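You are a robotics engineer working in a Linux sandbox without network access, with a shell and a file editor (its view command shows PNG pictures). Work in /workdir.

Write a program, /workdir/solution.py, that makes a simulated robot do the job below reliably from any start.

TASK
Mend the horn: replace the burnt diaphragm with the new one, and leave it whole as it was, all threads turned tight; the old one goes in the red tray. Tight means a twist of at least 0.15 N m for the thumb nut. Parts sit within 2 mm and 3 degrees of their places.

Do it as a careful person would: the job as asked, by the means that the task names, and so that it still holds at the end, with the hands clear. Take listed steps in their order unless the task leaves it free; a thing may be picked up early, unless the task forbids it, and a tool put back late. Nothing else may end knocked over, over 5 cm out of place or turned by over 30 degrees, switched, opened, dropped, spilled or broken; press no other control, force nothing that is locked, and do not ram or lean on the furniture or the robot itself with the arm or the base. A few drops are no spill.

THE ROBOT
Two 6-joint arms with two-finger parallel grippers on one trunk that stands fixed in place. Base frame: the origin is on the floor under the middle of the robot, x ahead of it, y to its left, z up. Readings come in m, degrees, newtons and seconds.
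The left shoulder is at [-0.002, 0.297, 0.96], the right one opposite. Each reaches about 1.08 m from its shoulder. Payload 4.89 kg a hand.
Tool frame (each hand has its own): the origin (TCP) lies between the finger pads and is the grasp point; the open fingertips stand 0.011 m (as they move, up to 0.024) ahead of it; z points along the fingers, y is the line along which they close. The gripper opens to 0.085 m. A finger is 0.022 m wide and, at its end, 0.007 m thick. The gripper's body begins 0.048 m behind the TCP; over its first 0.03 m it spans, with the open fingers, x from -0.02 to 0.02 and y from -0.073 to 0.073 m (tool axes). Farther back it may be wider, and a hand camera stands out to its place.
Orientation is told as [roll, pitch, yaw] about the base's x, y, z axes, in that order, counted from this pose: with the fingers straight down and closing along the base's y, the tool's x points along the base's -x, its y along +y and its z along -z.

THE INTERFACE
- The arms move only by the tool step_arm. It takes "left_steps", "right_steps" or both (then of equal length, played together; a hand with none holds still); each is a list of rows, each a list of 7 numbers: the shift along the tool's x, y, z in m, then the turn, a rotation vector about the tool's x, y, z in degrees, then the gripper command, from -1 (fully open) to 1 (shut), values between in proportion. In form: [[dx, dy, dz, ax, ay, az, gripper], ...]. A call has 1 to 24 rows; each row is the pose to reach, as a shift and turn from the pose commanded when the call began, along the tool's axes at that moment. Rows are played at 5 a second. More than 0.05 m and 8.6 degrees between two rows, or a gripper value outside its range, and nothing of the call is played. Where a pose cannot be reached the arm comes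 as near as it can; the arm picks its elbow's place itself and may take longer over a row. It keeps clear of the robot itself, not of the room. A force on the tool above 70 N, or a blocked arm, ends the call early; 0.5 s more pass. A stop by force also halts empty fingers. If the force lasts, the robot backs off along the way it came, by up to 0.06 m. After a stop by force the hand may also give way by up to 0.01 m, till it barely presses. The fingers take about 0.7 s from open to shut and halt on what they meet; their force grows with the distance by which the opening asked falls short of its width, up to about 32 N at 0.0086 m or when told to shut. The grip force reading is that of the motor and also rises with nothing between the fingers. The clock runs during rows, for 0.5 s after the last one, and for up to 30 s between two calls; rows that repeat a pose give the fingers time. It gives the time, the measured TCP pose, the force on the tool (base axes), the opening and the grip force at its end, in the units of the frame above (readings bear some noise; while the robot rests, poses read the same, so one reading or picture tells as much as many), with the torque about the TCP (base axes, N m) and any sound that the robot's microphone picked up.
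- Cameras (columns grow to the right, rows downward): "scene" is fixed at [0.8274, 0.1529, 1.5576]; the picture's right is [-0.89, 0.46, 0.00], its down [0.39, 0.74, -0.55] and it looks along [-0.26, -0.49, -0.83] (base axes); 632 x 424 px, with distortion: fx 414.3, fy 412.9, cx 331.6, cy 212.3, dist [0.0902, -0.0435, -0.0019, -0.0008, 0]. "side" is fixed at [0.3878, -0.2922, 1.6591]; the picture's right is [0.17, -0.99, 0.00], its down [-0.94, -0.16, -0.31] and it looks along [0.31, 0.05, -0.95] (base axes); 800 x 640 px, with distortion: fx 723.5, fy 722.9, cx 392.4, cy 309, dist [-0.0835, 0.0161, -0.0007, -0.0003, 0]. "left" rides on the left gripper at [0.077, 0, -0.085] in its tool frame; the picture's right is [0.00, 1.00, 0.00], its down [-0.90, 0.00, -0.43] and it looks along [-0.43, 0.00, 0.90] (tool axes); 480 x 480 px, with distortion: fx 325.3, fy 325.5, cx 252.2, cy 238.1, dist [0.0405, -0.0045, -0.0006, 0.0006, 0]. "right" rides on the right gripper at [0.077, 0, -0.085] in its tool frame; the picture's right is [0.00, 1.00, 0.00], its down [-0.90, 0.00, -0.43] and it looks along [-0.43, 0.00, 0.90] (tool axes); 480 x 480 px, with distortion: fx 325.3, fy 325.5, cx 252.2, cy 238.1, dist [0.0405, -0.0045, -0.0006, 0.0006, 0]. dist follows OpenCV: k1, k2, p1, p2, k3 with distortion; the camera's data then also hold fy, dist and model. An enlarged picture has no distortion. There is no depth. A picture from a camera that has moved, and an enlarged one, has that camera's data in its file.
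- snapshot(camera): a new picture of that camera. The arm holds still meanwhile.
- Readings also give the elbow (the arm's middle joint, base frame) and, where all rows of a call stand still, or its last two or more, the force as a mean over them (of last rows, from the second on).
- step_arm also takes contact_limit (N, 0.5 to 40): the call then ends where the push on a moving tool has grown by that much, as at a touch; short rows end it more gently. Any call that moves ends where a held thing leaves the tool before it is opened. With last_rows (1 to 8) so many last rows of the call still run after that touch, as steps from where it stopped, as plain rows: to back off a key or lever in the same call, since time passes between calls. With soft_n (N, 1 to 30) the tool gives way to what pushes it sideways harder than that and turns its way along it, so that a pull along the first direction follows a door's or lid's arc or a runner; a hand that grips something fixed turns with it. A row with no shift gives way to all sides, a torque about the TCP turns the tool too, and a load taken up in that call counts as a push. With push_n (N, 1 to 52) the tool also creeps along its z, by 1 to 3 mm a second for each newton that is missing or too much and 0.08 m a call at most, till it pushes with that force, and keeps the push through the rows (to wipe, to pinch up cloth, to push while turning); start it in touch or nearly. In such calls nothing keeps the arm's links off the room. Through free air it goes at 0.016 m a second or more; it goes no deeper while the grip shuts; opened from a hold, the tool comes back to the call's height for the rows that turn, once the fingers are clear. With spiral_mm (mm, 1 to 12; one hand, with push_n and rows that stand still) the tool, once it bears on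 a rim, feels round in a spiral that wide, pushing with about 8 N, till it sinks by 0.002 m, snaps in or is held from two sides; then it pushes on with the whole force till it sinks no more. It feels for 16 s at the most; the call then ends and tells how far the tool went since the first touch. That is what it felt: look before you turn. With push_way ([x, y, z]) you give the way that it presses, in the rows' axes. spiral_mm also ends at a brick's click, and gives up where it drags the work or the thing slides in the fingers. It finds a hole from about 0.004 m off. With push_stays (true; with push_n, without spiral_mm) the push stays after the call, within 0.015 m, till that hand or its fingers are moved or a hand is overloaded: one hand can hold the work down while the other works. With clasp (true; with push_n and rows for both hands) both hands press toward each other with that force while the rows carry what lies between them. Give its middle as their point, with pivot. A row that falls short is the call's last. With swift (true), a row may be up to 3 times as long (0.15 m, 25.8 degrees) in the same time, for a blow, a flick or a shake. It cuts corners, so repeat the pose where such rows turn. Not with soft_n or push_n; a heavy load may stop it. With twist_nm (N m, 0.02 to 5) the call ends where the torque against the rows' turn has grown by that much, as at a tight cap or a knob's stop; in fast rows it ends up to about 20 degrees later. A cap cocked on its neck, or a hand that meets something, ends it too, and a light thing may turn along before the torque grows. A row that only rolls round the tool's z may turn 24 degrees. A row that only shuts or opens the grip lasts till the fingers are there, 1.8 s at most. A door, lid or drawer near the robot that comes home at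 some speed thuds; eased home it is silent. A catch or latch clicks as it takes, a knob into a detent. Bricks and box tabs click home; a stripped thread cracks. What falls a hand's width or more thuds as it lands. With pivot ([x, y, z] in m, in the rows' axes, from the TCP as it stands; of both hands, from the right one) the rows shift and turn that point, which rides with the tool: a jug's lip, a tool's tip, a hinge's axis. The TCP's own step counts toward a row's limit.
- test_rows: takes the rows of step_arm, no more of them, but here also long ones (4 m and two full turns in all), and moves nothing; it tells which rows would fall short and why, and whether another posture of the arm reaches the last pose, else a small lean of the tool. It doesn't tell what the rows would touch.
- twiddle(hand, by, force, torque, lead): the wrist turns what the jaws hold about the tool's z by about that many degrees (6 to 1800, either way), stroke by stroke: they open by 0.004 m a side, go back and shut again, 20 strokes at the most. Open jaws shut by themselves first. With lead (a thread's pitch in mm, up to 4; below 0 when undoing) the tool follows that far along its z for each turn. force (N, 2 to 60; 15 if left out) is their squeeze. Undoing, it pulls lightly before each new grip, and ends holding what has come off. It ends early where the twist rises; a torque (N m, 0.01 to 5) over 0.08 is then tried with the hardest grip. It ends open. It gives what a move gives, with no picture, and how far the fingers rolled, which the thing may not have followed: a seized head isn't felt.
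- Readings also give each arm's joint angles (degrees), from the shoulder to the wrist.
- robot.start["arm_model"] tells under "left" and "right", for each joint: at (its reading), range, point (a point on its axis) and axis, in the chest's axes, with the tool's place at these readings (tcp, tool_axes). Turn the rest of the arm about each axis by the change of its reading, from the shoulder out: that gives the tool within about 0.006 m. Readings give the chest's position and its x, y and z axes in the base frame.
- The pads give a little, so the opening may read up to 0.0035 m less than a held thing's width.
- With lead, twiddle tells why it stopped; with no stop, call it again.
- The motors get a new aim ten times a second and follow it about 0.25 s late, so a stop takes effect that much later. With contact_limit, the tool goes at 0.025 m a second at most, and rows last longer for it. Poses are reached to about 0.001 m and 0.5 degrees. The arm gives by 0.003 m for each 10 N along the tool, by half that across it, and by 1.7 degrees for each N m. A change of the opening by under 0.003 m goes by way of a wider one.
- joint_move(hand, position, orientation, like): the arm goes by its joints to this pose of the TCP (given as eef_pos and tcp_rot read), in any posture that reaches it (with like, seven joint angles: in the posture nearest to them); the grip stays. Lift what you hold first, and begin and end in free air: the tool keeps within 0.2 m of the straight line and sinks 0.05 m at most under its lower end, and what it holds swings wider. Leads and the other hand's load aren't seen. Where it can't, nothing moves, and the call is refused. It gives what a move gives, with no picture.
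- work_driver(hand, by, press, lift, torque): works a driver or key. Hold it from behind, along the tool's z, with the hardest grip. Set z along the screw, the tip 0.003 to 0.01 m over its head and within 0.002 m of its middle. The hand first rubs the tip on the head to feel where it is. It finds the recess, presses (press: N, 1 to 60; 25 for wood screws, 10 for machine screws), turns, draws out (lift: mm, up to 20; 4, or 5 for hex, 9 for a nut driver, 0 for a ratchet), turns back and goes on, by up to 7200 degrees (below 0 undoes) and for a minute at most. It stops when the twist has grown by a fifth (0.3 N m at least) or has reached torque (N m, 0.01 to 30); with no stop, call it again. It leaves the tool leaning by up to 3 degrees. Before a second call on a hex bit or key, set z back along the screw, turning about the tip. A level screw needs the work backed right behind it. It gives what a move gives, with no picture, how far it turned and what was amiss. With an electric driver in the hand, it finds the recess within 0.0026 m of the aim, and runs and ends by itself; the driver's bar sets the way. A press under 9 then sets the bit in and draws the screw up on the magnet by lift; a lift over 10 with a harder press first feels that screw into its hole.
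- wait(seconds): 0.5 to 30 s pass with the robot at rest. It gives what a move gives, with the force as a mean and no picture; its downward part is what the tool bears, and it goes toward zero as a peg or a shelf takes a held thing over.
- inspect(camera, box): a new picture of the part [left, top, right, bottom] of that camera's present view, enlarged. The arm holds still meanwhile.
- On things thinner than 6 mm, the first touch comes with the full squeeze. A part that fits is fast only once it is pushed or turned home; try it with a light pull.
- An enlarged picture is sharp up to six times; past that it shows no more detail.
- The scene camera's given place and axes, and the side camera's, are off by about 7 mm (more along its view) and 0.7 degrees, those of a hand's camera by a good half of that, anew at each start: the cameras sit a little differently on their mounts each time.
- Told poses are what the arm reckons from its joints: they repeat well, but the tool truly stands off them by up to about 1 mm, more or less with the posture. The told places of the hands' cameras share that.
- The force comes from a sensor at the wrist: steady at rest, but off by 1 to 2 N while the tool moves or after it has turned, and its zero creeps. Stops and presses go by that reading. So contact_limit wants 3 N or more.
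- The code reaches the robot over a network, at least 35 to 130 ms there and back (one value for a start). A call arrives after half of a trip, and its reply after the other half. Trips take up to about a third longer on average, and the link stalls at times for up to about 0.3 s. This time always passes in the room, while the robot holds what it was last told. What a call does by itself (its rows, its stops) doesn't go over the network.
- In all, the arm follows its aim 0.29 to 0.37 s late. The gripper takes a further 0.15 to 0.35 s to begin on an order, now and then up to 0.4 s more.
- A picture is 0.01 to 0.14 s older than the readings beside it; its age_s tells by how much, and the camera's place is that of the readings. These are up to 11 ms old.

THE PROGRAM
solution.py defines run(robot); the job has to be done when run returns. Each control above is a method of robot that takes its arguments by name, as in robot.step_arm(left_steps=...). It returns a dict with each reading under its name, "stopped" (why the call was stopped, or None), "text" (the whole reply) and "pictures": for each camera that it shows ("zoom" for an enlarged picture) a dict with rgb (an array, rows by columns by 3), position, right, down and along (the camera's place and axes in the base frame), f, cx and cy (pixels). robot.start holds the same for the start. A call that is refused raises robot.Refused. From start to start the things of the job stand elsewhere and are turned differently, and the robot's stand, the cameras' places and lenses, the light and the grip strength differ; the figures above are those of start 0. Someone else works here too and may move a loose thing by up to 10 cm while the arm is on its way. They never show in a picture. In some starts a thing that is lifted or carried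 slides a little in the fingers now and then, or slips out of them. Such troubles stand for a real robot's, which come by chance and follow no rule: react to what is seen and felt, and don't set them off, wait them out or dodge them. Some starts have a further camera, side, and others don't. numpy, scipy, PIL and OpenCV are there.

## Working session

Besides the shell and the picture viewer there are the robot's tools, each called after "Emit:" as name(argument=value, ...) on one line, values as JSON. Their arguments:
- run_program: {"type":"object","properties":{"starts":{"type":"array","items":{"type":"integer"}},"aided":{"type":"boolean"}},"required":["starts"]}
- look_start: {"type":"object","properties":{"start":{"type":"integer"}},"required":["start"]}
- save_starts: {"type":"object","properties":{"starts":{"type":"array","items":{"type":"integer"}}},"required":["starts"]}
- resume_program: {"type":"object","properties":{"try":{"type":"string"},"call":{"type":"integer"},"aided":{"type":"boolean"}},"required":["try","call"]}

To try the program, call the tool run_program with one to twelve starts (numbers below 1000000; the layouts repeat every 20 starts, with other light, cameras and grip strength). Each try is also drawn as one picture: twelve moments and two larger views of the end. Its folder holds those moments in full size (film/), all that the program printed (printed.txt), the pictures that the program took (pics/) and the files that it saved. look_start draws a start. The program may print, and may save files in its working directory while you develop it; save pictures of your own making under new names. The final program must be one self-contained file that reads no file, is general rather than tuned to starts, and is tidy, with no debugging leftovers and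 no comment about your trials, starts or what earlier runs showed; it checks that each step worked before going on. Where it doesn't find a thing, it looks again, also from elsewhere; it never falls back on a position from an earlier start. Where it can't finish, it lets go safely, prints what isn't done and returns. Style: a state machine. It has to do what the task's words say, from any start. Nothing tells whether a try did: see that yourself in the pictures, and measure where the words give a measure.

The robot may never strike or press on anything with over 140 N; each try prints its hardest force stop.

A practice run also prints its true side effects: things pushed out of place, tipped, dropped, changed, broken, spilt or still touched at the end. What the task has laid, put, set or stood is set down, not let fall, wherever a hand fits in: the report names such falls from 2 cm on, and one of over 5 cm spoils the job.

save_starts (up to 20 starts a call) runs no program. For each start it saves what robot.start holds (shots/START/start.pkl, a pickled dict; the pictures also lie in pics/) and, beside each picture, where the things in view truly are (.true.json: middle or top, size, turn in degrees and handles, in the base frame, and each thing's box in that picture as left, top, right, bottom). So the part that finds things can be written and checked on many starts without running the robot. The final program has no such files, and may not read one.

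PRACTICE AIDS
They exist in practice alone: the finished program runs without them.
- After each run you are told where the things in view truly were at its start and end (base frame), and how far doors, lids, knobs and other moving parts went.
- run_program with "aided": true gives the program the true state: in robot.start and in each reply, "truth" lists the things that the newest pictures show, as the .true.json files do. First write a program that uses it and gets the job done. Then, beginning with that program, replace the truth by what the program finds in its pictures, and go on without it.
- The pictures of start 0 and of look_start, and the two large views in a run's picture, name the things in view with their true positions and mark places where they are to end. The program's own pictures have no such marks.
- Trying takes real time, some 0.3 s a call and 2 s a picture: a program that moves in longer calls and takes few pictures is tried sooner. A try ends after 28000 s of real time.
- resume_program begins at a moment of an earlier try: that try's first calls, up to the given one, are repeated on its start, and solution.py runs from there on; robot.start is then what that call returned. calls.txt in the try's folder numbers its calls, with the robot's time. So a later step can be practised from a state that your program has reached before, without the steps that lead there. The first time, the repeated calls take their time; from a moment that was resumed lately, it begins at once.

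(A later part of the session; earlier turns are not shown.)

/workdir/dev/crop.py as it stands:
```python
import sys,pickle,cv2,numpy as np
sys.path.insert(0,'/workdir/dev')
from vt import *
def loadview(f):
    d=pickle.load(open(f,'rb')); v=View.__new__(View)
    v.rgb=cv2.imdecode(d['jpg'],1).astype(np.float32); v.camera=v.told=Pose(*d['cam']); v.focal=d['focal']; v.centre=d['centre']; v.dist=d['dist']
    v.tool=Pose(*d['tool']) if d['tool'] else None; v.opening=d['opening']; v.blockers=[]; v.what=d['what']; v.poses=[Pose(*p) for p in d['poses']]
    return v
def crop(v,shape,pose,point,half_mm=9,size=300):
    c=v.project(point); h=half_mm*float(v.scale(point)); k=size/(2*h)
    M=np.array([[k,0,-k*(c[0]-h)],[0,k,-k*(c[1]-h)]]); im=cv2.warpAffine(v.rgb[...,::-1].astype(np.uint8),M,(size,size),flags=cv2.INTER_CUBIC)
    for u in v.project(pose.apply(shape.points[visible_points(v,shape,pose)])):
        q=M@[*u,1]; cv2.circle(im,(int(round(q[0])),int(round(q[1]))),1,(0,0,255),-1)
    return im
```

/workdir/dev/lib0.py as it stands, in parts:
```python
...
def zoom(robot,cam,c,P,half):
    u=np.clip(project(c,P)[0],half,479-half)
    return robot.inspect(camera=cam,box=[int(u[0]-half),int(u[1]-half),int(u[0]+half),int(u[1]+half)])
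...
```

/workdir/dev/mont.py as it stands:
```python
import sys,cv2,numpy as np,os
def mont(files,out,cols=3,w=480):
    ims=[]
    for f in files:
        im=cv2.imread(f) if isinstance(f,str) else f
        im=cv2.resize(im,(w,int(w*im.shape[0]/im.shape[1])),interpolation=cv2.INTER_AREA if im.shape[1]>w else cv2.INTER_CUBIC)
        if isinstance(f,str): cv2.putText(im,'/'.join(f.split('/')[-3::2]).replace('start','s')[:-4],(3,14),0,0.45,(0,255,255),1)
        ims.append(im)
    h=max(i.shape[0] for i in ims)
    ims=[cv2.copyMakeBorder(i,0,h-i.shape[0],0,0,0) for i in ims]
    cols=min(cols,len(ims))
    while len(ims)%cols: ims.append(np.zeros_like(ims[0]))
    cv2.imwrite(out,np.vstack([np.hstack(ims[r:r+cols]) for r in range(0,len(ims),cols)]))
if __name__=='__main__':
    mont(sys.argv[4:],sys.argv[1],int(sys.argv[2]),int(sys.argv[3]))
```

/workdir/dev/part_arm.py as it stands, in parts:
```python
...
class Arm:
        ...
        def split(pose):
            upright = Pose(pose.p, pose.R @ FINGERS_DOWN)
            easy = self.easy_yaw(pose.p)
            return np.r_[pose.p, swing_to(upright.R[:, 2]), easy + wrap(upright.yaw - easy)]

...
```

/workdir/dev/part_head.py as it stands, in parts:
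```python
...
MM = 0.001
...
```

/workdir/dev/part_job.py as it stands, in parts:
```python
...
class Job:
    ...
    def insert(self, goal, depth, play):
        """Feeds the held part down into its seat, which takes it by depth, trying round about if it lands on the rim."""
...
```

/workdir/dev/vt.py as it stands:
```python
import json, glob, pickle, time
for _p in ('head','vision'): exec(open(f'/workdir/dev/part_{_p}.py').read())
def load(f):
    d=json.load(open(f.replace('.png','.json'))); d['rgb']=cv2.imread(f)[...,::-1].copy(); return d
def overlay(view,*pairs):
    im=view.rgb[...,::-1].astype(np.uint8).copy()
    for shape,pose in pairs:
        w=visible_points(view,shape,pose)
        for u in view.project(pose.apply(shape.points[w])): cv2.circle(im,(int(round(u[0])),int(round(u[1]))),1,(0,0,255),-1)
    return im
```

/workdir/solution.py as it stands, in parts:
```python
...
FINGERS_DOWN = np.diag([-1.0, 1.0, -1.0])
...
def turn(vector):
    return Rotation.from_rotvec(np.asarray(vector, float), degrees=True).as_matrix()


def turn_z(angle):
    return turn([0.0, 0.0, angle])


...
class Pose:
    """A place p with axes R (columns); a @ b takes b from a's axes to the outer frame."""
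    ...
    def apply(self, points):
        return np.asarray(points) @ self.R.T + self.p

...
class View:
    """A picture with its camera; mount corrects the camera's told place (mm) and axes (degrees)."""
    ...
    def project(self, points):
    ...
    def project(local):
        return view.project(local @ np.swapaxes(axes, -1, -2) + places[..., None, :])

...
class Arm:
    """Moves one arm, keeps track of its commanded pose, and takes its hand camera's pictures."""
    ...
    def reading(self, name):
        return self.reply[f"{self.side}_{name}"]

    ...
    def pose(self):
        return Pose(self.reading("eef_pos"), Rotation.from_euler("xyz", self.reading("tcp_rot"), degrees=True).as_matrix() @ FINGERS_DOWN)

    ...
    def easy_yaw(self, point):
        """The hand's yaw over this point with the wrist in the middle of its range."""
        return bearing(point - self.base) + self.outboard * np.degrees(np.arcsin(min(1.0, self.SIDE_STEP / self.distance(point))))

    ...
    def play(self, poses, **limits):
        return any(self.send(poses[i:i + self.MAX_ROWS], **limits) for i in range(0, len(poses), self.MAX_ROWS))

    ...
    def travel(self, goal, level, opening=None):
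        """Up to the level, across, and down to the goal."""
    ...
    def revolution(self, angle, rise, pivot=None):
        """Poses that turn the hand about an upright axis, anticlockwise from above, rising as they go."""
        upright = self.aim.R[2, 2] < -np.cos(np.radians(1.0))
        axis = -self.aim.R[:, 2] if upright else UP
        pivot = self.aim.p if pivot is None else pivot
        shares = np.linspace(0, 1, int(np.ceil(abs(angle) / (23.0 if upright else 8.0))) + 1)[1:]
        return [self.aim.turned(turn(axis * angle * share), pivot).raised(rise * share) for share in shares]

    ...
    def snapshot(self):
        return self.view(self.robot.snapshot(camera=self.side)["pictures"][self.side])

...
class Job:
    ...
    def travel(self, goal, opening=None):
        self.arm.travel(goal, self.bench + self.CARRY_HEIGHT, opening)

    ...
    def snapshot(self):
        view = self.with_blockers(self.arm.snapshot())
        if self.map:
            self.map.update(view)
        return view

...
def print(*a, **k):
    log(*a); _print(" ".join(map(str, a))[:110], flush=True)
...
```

View /workdir/pics/m.png

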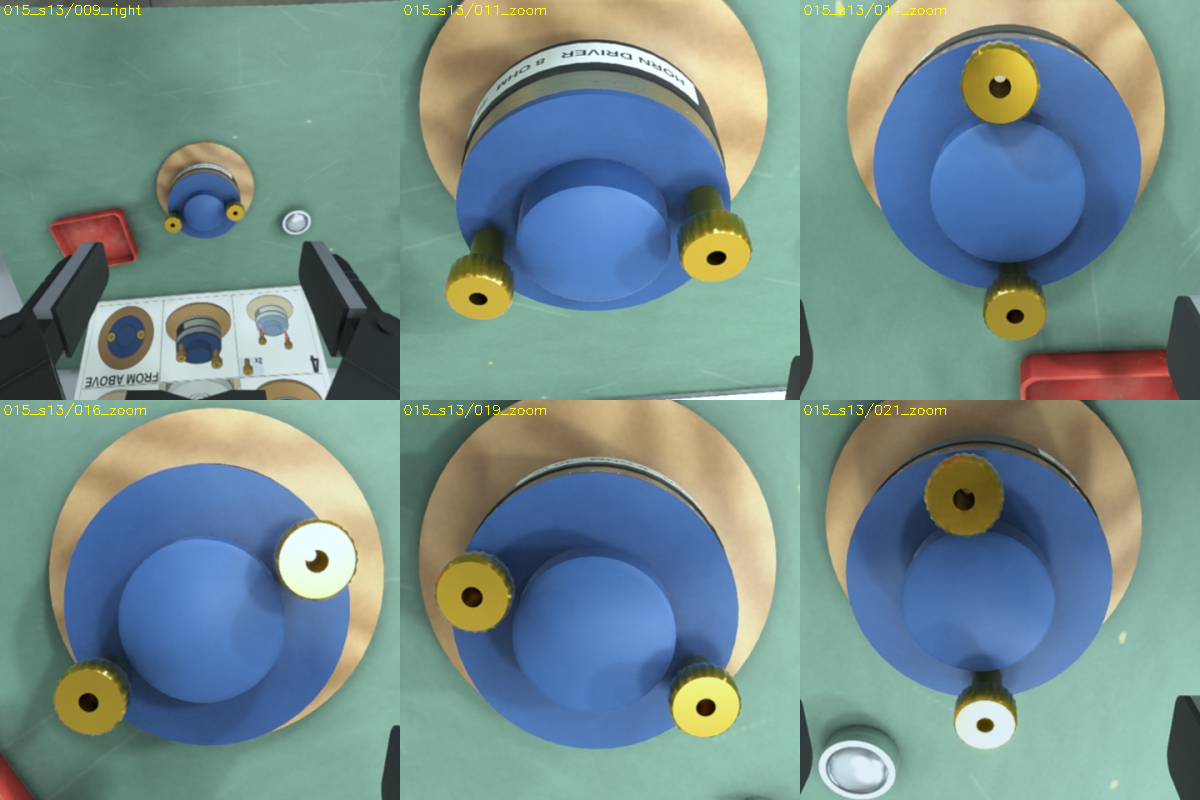

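```bash
cd /workdir
cat > dev/exp2.py <<'E'
def run(robot):
    arms = [Arm(robot, "left"), Arm(robot, "right")]
    arm, idle = arms[1], arms[0]
    idle.travel(Pose([idle.base[0] + 0.34, idle.base[1], 1.15], FINGERS_DOWN), 1.15)
    p = np.array([0.6, -0.25, 1.06]); e = arm.easy_yaw(p)
    arm.travel(Pose(p, turn_z(e) @ FINGERS_DOWN), 1.06)
    out = []
    for r in (0, 80, 158, 118, 78, 38, 30, 22, 14, -2, -42, -82, -122, -158, -118, -78, -38, 2, 42, 82, 122, 158, -158, 158, -50, 30, 26, 22, 18, -10, -50):
        arm.play((arm.revolution(r - arm.roll, 0.0) or [arm.aim]))
        a = arm.reading("ft_torque")[2]
        arm.play([arm.aim] * 3)
        out.append("%d:%.2f/%.2f" % (r, a, arm.reading("ft_torque")[2]))
    print(" ".join(out))
    for k, (yaw, lean) in enumerate(((60, 0), (150, 0), (-120, 45))):
        arm.travel(Pose([0.6, -0.2, 0.95], turn_z(yaw) @ turn([0, lean, 0]) @ FINGERS_DOWN), 0.95, 0.038)
        pic = robot.snapshot(camera="scene")["pictures"]["scene"]
        u = View(pic).project(arm.pose.apply([0, 0, -0.1]))
        c = np.clip(u, 130, [500, 294]).astype(int)
        robot.inspect(camera="scene", box=[int(c[0] - 129), int(c[1] - 129), int(c[0] + 129), int(c[1] + 129)])
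        import pickle; pickle.dump((arm.pose.p, arm.pose.R, arm.reading("joint angles"), robot.start["arm_model"]), open("hand_%d.pkl" % k, "wb"))
def note(*a, **k): pass
E
cat dev/part_{head,vision,arm}.py dev/exp2.py > solution.py
python3 dev/mont.py pics/m.png 4 300 runs/015_start{5,7,8,10,11,12,15,16}/map_09.png 2>&1 | tail -1; ls runs/015_start8/*.png; grep -A32 "== 14" runs/015_start7/log.txt | cut -c1-150 | head -14
```

```text
AttributeError: 'NoneType' object has no attribute 'shape'
runs/015_start8/film.png
runs/015_start8/map_03.png
runs/015_start8/map_04.png
== 14 tighten the first nut t=374.2 calls=182
   nut on stud (664.1 -301.7 792.0|-0.0 -0.0 y-88.5) 0.98 off seat [-0.49  0.47  5.3 ] #27
   stroke (663.7 -301.6 834.4|-0.0 0.1 y-158.9) [7.3, 0.9, 5.3] [-0.4, 0.75, -0.34] 0.02 False 
   stroke (663.5 -301.9 833.6|0.0 0.0 y-158.9) [6.9, 0.9, 5.4] [-0.37, 0.73, -0.31] 0.02 False 
   stroke (664.0 -301.7 832.6|-0.0 0.1 y-158.9) [8.1, 0.7, 6.0] [-0.42, 0.81, -0.31] 0.02 False 
   stroke (663.8 -301.8 832.1|0.0 -0.1 y-158.9) [7.5, 0.6, 6.0] [-0.39, 0.76, -0.3] 0.02 False 
   stroke (663.7 -301.8 831.2|-0.1 0.1 y-158.9) [7.3, 0.4, 5.6] [-0.31, 0.74, -0.3] 0.02 False 
   stroke (663.5 -301.8 830.1|-0.0 0.1 y-158.3) [7.3, 0.3, 7.0] [-0.31, 0.83, -0.07] 0.02 False 
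   stroke (663.8 -302.1 830.1|-0.0 0.1 y138.4) [-1.1, -0.7, 0.4] [0.05, -0.12, -0.4] 0.02 True 
   twists -0.14 [0.   0.   0.01 0.03 0.04 0.05 0.05 0.07 0.08 0.08 0.09 0.13 0.16 0.17
 0.17 0.17 0.17 0.19 0.22 0.29] 
   nut on stud (663.8 -301.2 787.3|-0.0 -0.0 y-88.5) 0.94 off seat [-0.83  1.04  0.68] #28
== 15 start the second nut t=478.1 calls=228
   measure thumb nut 2 (719.1 -103.5 719.7|0.0 0.0 y77.5) 1.00 #29
```

Emit:
run_program(starts=[8,10,7])

```text
start 8: the program ran to its end; ended at 107 s after 76 calls; force stops 0; side effects: none; picture: runs/016_start8/film.png
truly, at the start (base frame, m): horn driver middle [0.681, -0.314, 0.76], turned -76.0 degrees; new diaphragm middle [0.785, -0.149, 0.729], turned 6.0 degrees; back cover middle [0.681, -0.314, 0.794], turned -76.0 degrees; thumb nut middle [0.671, -0.273, 0.803], turned -76.0 degrees; thumb nut middle [0.691, -0.355, 0.803], turned -76.0 degrees; tray top [0.703, -0.538, 0.724], turned -76.0 degrees; electric cross screwdriver middle [0.717, 0.164, 0.879], turned 0.0 degrees; red tray middle [0.703, -0.538, 0.732], turned -76.0 degrees; way bar (green end pushed in: it drives in; red: o middle [0.717, 0.159, 0.828], slid to 0.005 (shut -0.005, open 0.005); cross screwdriver middle [0.801, 0.165, 0.821], turned 0.0 degrees; electric cross screwdriver shaft middle [0.717, 0.165, 0.775], turned to 0.0 degrees (shut 0.0, open 360.0); tool block middle [0.76, 0.165, 0.755], turned 0.0 degrees
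truly, at the end (base frame, m): horn driver middle [0.681, -0.314, 0.76], turned -76.0 degrees; new diaphragm middle [0.785, -0.149, 0.729], turned 6.0 degrees; back cover middle [0.681, -0.314, 0.794], turned -76.0 degrees; thumb nut middle [0.671, -0.273, 0.803], turned -76.0 degrees; thumb nut middle [0.691, -0.355, 0.803], turned -76.0 degrees; tray top [0.703, -0.538, 0.724], turned -76.0 degrees; electric cross screwdriver middle [0.717, 0.164, 0.879], turned 0.0 degrees; way bar (green end pushed in: it drives in; red: o middle [0.717, 0.159, 0.828], slid to 0.005 (shut -0.005, open 0.005); red tray middle [0.703, -0.538, 0.732], turned -76.0 degrees; electric cross screwdriver shaft middle [0.717, 0.165, 0.775], turned to 0.0 degrees (shut 0.0, open 360.0); cross screwdriver middle [0.801, 0.165, 0.821], turned 0.0 degrees; bass port middle [0.58, 0.432, 0.746], turned -90.0 degrees; leaflet middle [1.014, -0.28, 0.853], turned -91.0 degrees; bass port middle [0.58, 0.5, 0.746], turned -90.0 degrees; tool block middle [0.76, 0.165, 0.755], turned 0.0 degrees; woofer screw middle [0.575, 0.361, 0.742], turned -90.0 degrees
truly, parts that move: way bar (green end pushed in: it drives in; red: o slides from -5 (shut) to 5 (open) mm: 5 at the start, 5 to 5 on the way, 5 at the end; electric cross screwdriver shaft turns from 0 (shut) to 360 (open) degrees: 0 at the start, 0 to 0 on the way, 0 at the end
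0:0.01/0.00 80:-0.16/-0.16 158:-0.25/-0.25 118:-0.20/-0.21 78:-0.17/-0.16 38:-0.08/-0.08 30:-0.08/-0.07 22:-0.05/-0.05 14:-0.03/-0.03 -2:0.00/0.01 -42:0.06/0.06 -82:0.16/0.16 -122:0.22/0.21 -158:0.23/0.23 -118:0.21/0.20 -78:0.14/0.13 -38:0.07/0.06 2:-0.01/-0.01 42:-0.09/-0.09 82:-0.16/-0.16 122:-0.22/-0.22 158:-0.25/-0.25 -158:0.22/0.23 158:-0.24/-0.24 -50:0.09/0.09 30:-0.06/-0.06 26:-0.07/-0.07 22:-0.05/-0.05 18:-0.06/-0.05 -10:0.01/0.01 -50:0.09/0.11

start 10: the program ran to its end; ended at 107 s after 76 calls; force stops 0; side effects: none; picture: runs/016_start10/film.png
truly, at the start (base frame, m): horn driver middle [0.593, -0.287, 0.76], turned -95.0 degrees; new diaphragm middle [0.735, -0.361, 0.729], turned 54.0 degrees; back cover middle [0.593, -0.287, 0.794], turned -95.0 degrees; thumb nut middle [0.597, -0.246, 0.803], turned -95.0 degrees; thumb nut middle [0.59, -0.329, 0.803], turned -95.0 degrees; tray top [0.702, -0.49, 0.724], turned -62.0 degrees; electric cross screwdriver middle [0.667, 0.214, 0.879], turned 0.0 degrees; way bar (green end pushed in: it drives in; red: o middle [0.667, 0.209, 0.828], slid to 0.005 (shut -0.005, open 0.005); red tray middle [0.702, -0.49, 0.732], turned -62.0 degrees; cross screwdriver middle [0.751, 0.215, 0.821], turned 0.0 degrees; electric cross screwdriver shaft middle [0.667, 0.214, 0.775], turned to 0.0 degrees (shut 0.0, open 360.0); tool block middle [0.71, 0.215, 0.755], turned 0.0 degrees
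truly, at the end (base frame, m): horn driver middle [0.593, -0.287, 0.76], turned -95.0 degrees; new diaphragm middle [0.735, -0.361, 0.729], turned 54.0 degrees; back cover middle [0.593, -0.287, 0.794], turned -95.0 degrees; thumb nut middle [0.597, -0.246, 0.803], turned -95.0 degrees; thumb nut middle [0.59, -0.329, 0.803], turned -95.0 degrees; tray top [0.702, -0.49, 0.724], turned -62.0 degrees; red tray middle [0.702, -0.49, 0.732], turned -62.0 degrees; leaflet middle [0.952, -0.331, 0.853], turned -92.0 degrees; bass port middle [0.53, 0.482, 0.746], turned -90.0 degrees; electric cross screwdriver middle [0.667, 0.214, 0.879], turned 0.0 degrees; woofer screw middle [0.525, 0.411, 0.742], turned -90.0 degrees; woofer screw middle [0.525, 0.377, 0.742], turned -90.0 degrees; woofer screw middle [0.525, 0.343, 0.742], turned -90.0 degrees; way bar (green end pushed in: it drives in; red: o middle [0.667, 0.209, 0.828], slid to 0.005 (shut -0.005, open 0.005); bass port middle [0.53, 0.55, 0.746], turned -90.0 degrees; woofer screw middle [0.525, 0.309, 0.742], turned -90.0 degrees
truly, parts that move: way bar (green end pushed in: it drives in; red: o slides from -5 (shut) to 5 (open) mm: 5 at the start, 5 to 5 on the way, 5 at the end; electric cross screwdriver shaft turns from 0 (shut) to 360 (open) degrees: 0 at the start, 0 to 0 on the way, 0 at the end
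0:0.00/0.00 80:-0.08/-0.09 158:-0.14/-0.14 118:-0.14/-0.14 78:-0.11/-0.11 38:-0.07/-0.07 30:-0.05/-0.04 22:-0.04/-0.04 14:-0.03/-0.01 -2:-0.01/-0.02 -42:0.04/0.04 -82:0.12/0.11 -122:0.15/0.15 -158:0.15/0.16 -118:0.14/0.13 -78:0.10/0.11 -38:0.03/0.03 2:-0.01/0.00 42:-0.05/-0.06 82:-0.13/-0.12 122:-0.13/-0.13 158:-0.18/-0.17 -158:0.18/0.16 158:-0.15/-0.16 -50:0.07/0.07 30:-0.04/-0.06 26:-0.05/-0.05 22:-0.05/-0.05 18:-0.03/-0.03 -10:0.00/-0.01 -50:0.04/0.06

start 7: the program ran to its end; ended at 104 s after 75 calls; force stops 0; side effects: none; picture: runs/016_start7/film.png
truly, at the start (base frame, m): horn driver middle [0.662, -0.26, 0.76], turned -88.0 degrees; new diaphragm middle [0.607, -0.134, 0.729], turned 169.0 degrees; back cover middle [0.662, -0.26, 0.794], turned -88.0 degrees; thumb nut middle [0.661, -0.218, 0.803], turned -88.0 degrees; thumb nut middle [0.663, -0.302, 0.803], turned -88.0 degrees; tray top [0.7, -0.442, 0.724], turned -67.0 degrees; electric cross screwdriver middle [0.617, 0.264, 0.879], turned 0.0 degrees; way bar (green end pushed in: it drives in; red: o middle [0.617, 0.259, 0.828], slid to 0.005 (shut -0.005, open 0.005); cross screwdriver middle [0.701, 0.265, 0.821], turned 0.0 degrees; electric cross screwdriver shaft middle [0.617, 0.265, 0.775], turned to 0.0 degrees (shut 0.0, open 360.0); tool block middle [0.66, 0.265, 0.755], turned 0.0 degrees; dome tweeter middle [0.558, 0.362, 0.734], turned -90.0 degrees; leaflet middle [0.902, -0.162, 0.853], turned -94.0 degrees; red tray middle [0.7, -0.442, 0.732], turned -67.0 degrees
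truly, at the end (base frame, m): horn driver middle [0.662, -0.26, 0.76], turned -88.0 degrees; new diaphragm middle [0.607, -0.134, 0.729], turned 169.0 degrees; back cover middle [0.662, -0.26, 0.794], turned -88.0 degrees; thumb nut middle [0.661, -0.218, 0.803], turned -88.0 degrees; thumb nut middle [0.663, -0.302, 0.803], turned -88.0 degrees; tray top [0.7, -0.442, 0.724], turned -67.0 degrees; leaflet middle [0.902, -0.162, 0.853], turned -94.0 degrees; red tray middle [0.7, -0.442, 0.732], turned -67.0 degrees; electric cross screwdriver middle [0.617, 0.264, 0.879], turned 0.0 degrees; woofer screw middle [0.475, 0.427, 0.742], turned -90.0 degrees; woofer screw middle [0.475, 0.393, 0.742], turned -90.0 degrees; woofer screw middle [0.475, 0.461, 0.742], turned -90.0 degrees; woofer screw middle [0.475, 0.359, 0.742], turned -90.0 degrees; way bar (green end pushed in: it drives in; red: o middle [0.617, 0.259, 0.828], slid to 0.005 (shut -0.005, open 0.005); bass port middle [0.48, 0.532, 0.746], turned -90.0 degrees; screw block middle [0.475, 0.41, 0.73], turned -90.0 degrees
truly, parts that move: way bar (green end pushed in: it drives in; red: o slides from -5 (shut) to 5 (open) mm: 5 at the start, 5 to 5 on the way, 5 at the end; electric cross screwdriver shaft turns from 0 (shut) to 360 (open) degrees: 0 at the start, 0 to 0 on the way, 0 at the end
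0:0.02/0.02 80:0.12/0.13 158:0.19/0.19 118:0.17/0.17 78:0.13/0.13 38:0.07/0.07 30:0.06/0.06 22:0.07/0.08 14:0.04/0.04 -2:0.02/0.01 -42:-0.04/-0.04 -82:-0.09/-0.09 -122:-0.11/-0.12 -158:-0.15/-0.15 -118:-0.13/-0.13 -78:-0.08/-0.09 -38:-0.05/-0.04 2:0.04/0.04 42:0.07/0.08 82:0.13/0.13 122:0.17/0.17 158:0.20/0.18 -158:-0.14/-0.15 158:0.19/0.19 -50:-0.05/-0.05 30:0.06/0.06 26:0.06/0.07 22:0.05/0.05 18:0.07/0.06 -10:0.02/0.01 -50:-0.04/-0.05
```

```bash
cd /workdir
cat > /tmp/h.py <<'E'
import sys; sys.path.insert(0,'/workdir/dev')
from vt import *; from mont import mont
ims=[]
for run in ('016_start8','016_start7'):
  fs=sorted(glob.glob(f'/workdir/runs/{run}/pics/*zoom.png'))
  for k,f in enumerate(fs):
    v=View(load(f)); p,R,j,m=pickle.load(open(f'/workdir/runs/{run}/hand_{k}.pkl','rb')); T=Pose(p,R)
    im=cv2.imread(f)
    def dot(pts,c):
        for u in v.project(T.apply(np.array(pts)*MM)): cv2.circle(im,(int(u[0]),int(u[1])),1,c,-1)
    a=np.linspace(0,2*np.pi,40)
    for z in (-100,-140,-180): dot(np.c_[40*np.cos(a),40*np.sin(a),z+0*a],(0,0,255))
    dot([[77,0,-85]],(0,255,255))
    t=np.linspace(-1,1,12)
    c=np.array([77,0,-85.]); ex=np.array([0,1,0.]); ey=np.array([-.9,0,-.43]); ez=np.array([-.43,0,.9])
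    for s in (-1,1):
      for d in (0,-25):
        dot(c+d*ez+s*21*ex+t[:,None]*21*ey,(0,255,0)); dot(c+d*ez+s*21*ey+t[:,None]*21*ex,(0,255,0))
    ims.append(im)
mont(ims,'/workdir/pics/m.png',3,460)
print(m['right'])
E
python3 /tmp/h.py; python3 dev/mont.py pics/m2.png 4 300 runs/015_start{5,7,10,11,12,15,16}/map_09.png runs/014_start9/map_09.png
```

```text
{'at': [-33.74, -13.16, 0.0, 109.7, 96.6, 89.99, -33.74], 'range': [[-170.0, 170.0], [-95.0, 112.0], [0.0, 0.0], [2.0, 164.0], [-66.0, 273.0], [-170.0, 170.0], [-175.0, 175.0]], 'point': [[0.06, -0.42, 0.0], [0.1366, -0.3052, 0.0], [0.1366, -0.3052, 0.0], [-0.0166, -0.3605, 0.4138], [0.3073, -0.5767, 0.3692], [0.3778, -0.4711, 0.3692], [0.4611, -0.5267, 0.2693]], 'axis': [[0.0, 0.0, 1.0], [0.5554, 0.8316, 0.0], [0.0, 0.0, 0.0], [0.5554, 0.8316, 0.0], [-0.5554, -0.8316, 0.0], [-0.8316, 0.5554, -0.001], [0.0009, -0.0004, -1.0]], 'slides': [False, False, False, False, False, False, False], 'tcp': [0.4612, -0.5268, 0.1272], 'tool_axes': [[-1.0, -0.0001, -0.0009], [-0.0001, 1.0, -0.0004], [0.0009, -0.0004, -1.0]]}
```

View /workdir/pics/m.png

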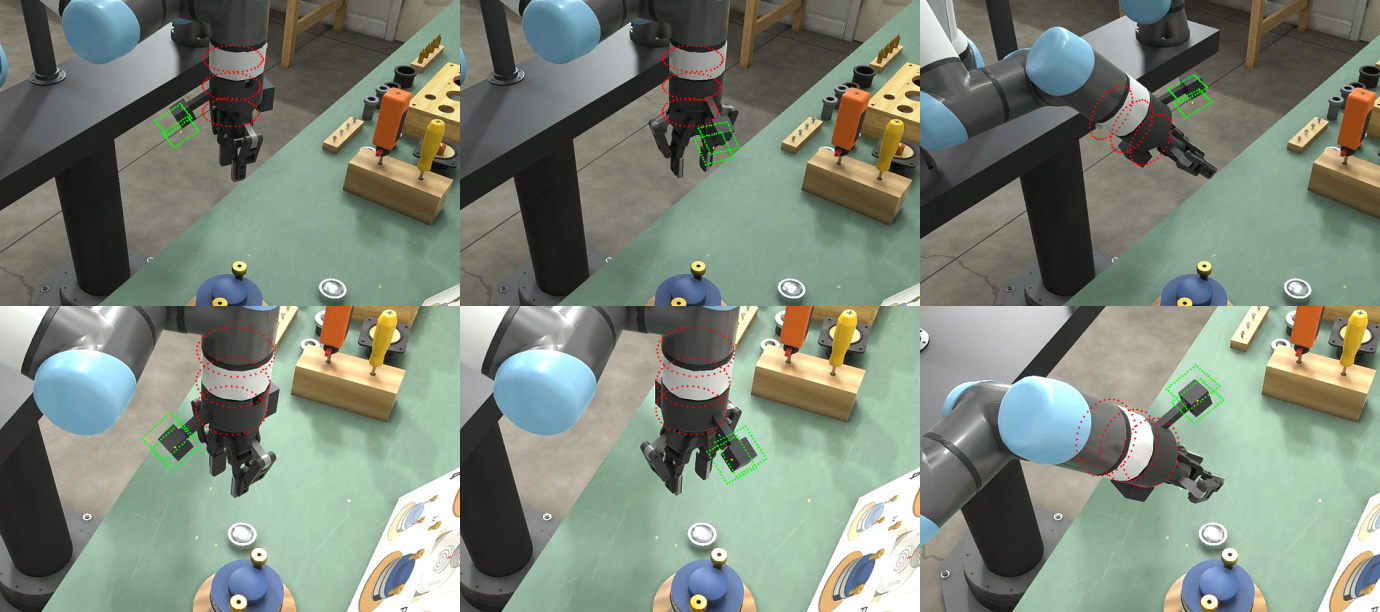

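View /workdir/pics/m2.png

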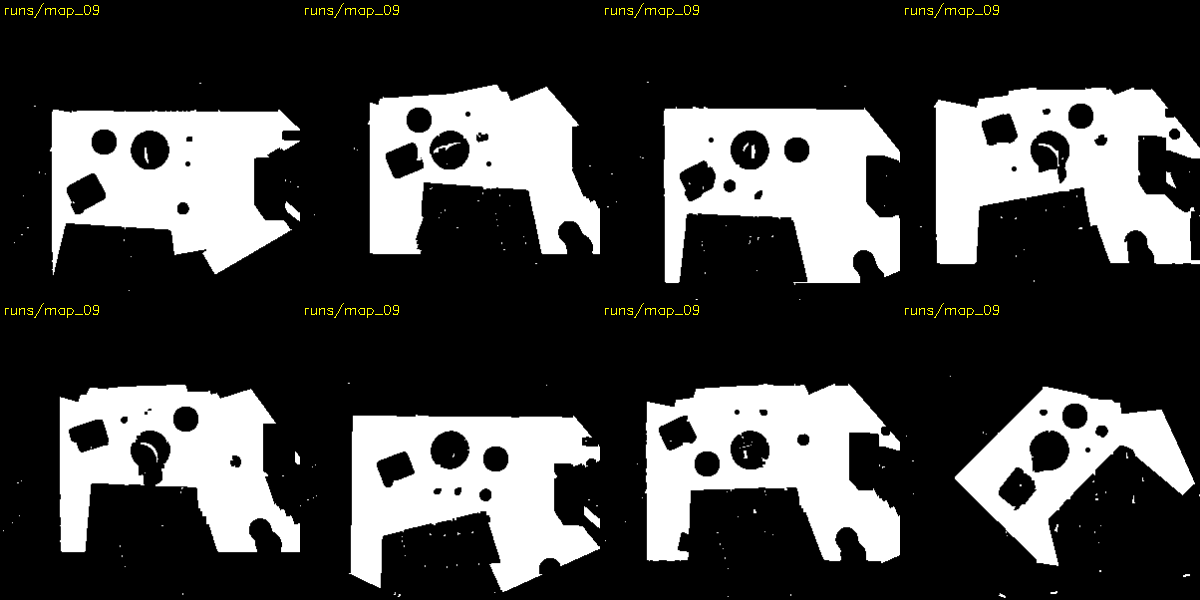

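```bash
cd /workdir; cat > /tmp/v.py <<'E'
import sys; sys.path.insert(0,'/workdir/dev')
from crop import *; from mont import mont
ims=[]
for run in ('015_start5','015_start7','015_start12','015_start15','014_start3'):
    L=open(f'/workdir/runs/{run}/'+('log.txt' if run[:3]=='015' else 'printed.txt')).read().split('\n')
    def after(tag,key,nth=0):
        i=next(k for k,l in enumerate(L) if l.startswith(tag))
        l=[l for l in L[i:] if key in l and '#' in l][nth]; return int(l.split('#')[-1])
    for tag,key in (('== 9','horn ('),('== 10','measure burnt'),('== 11','measure new'),('== 11','horn ('),):
        n=after(tag,key); ims.append(f'/workdir/runs/{run}/ov_{n:03d}.jpg')
    ims.append(f'/workdir/runs/{run}/ov_{after("== 11","measure new",1):03d}.jpg')
mont(ims,'/workdir/pics/m.png',5,260)
E
python3 /tmp/v.py
```

```text
(no output)
```

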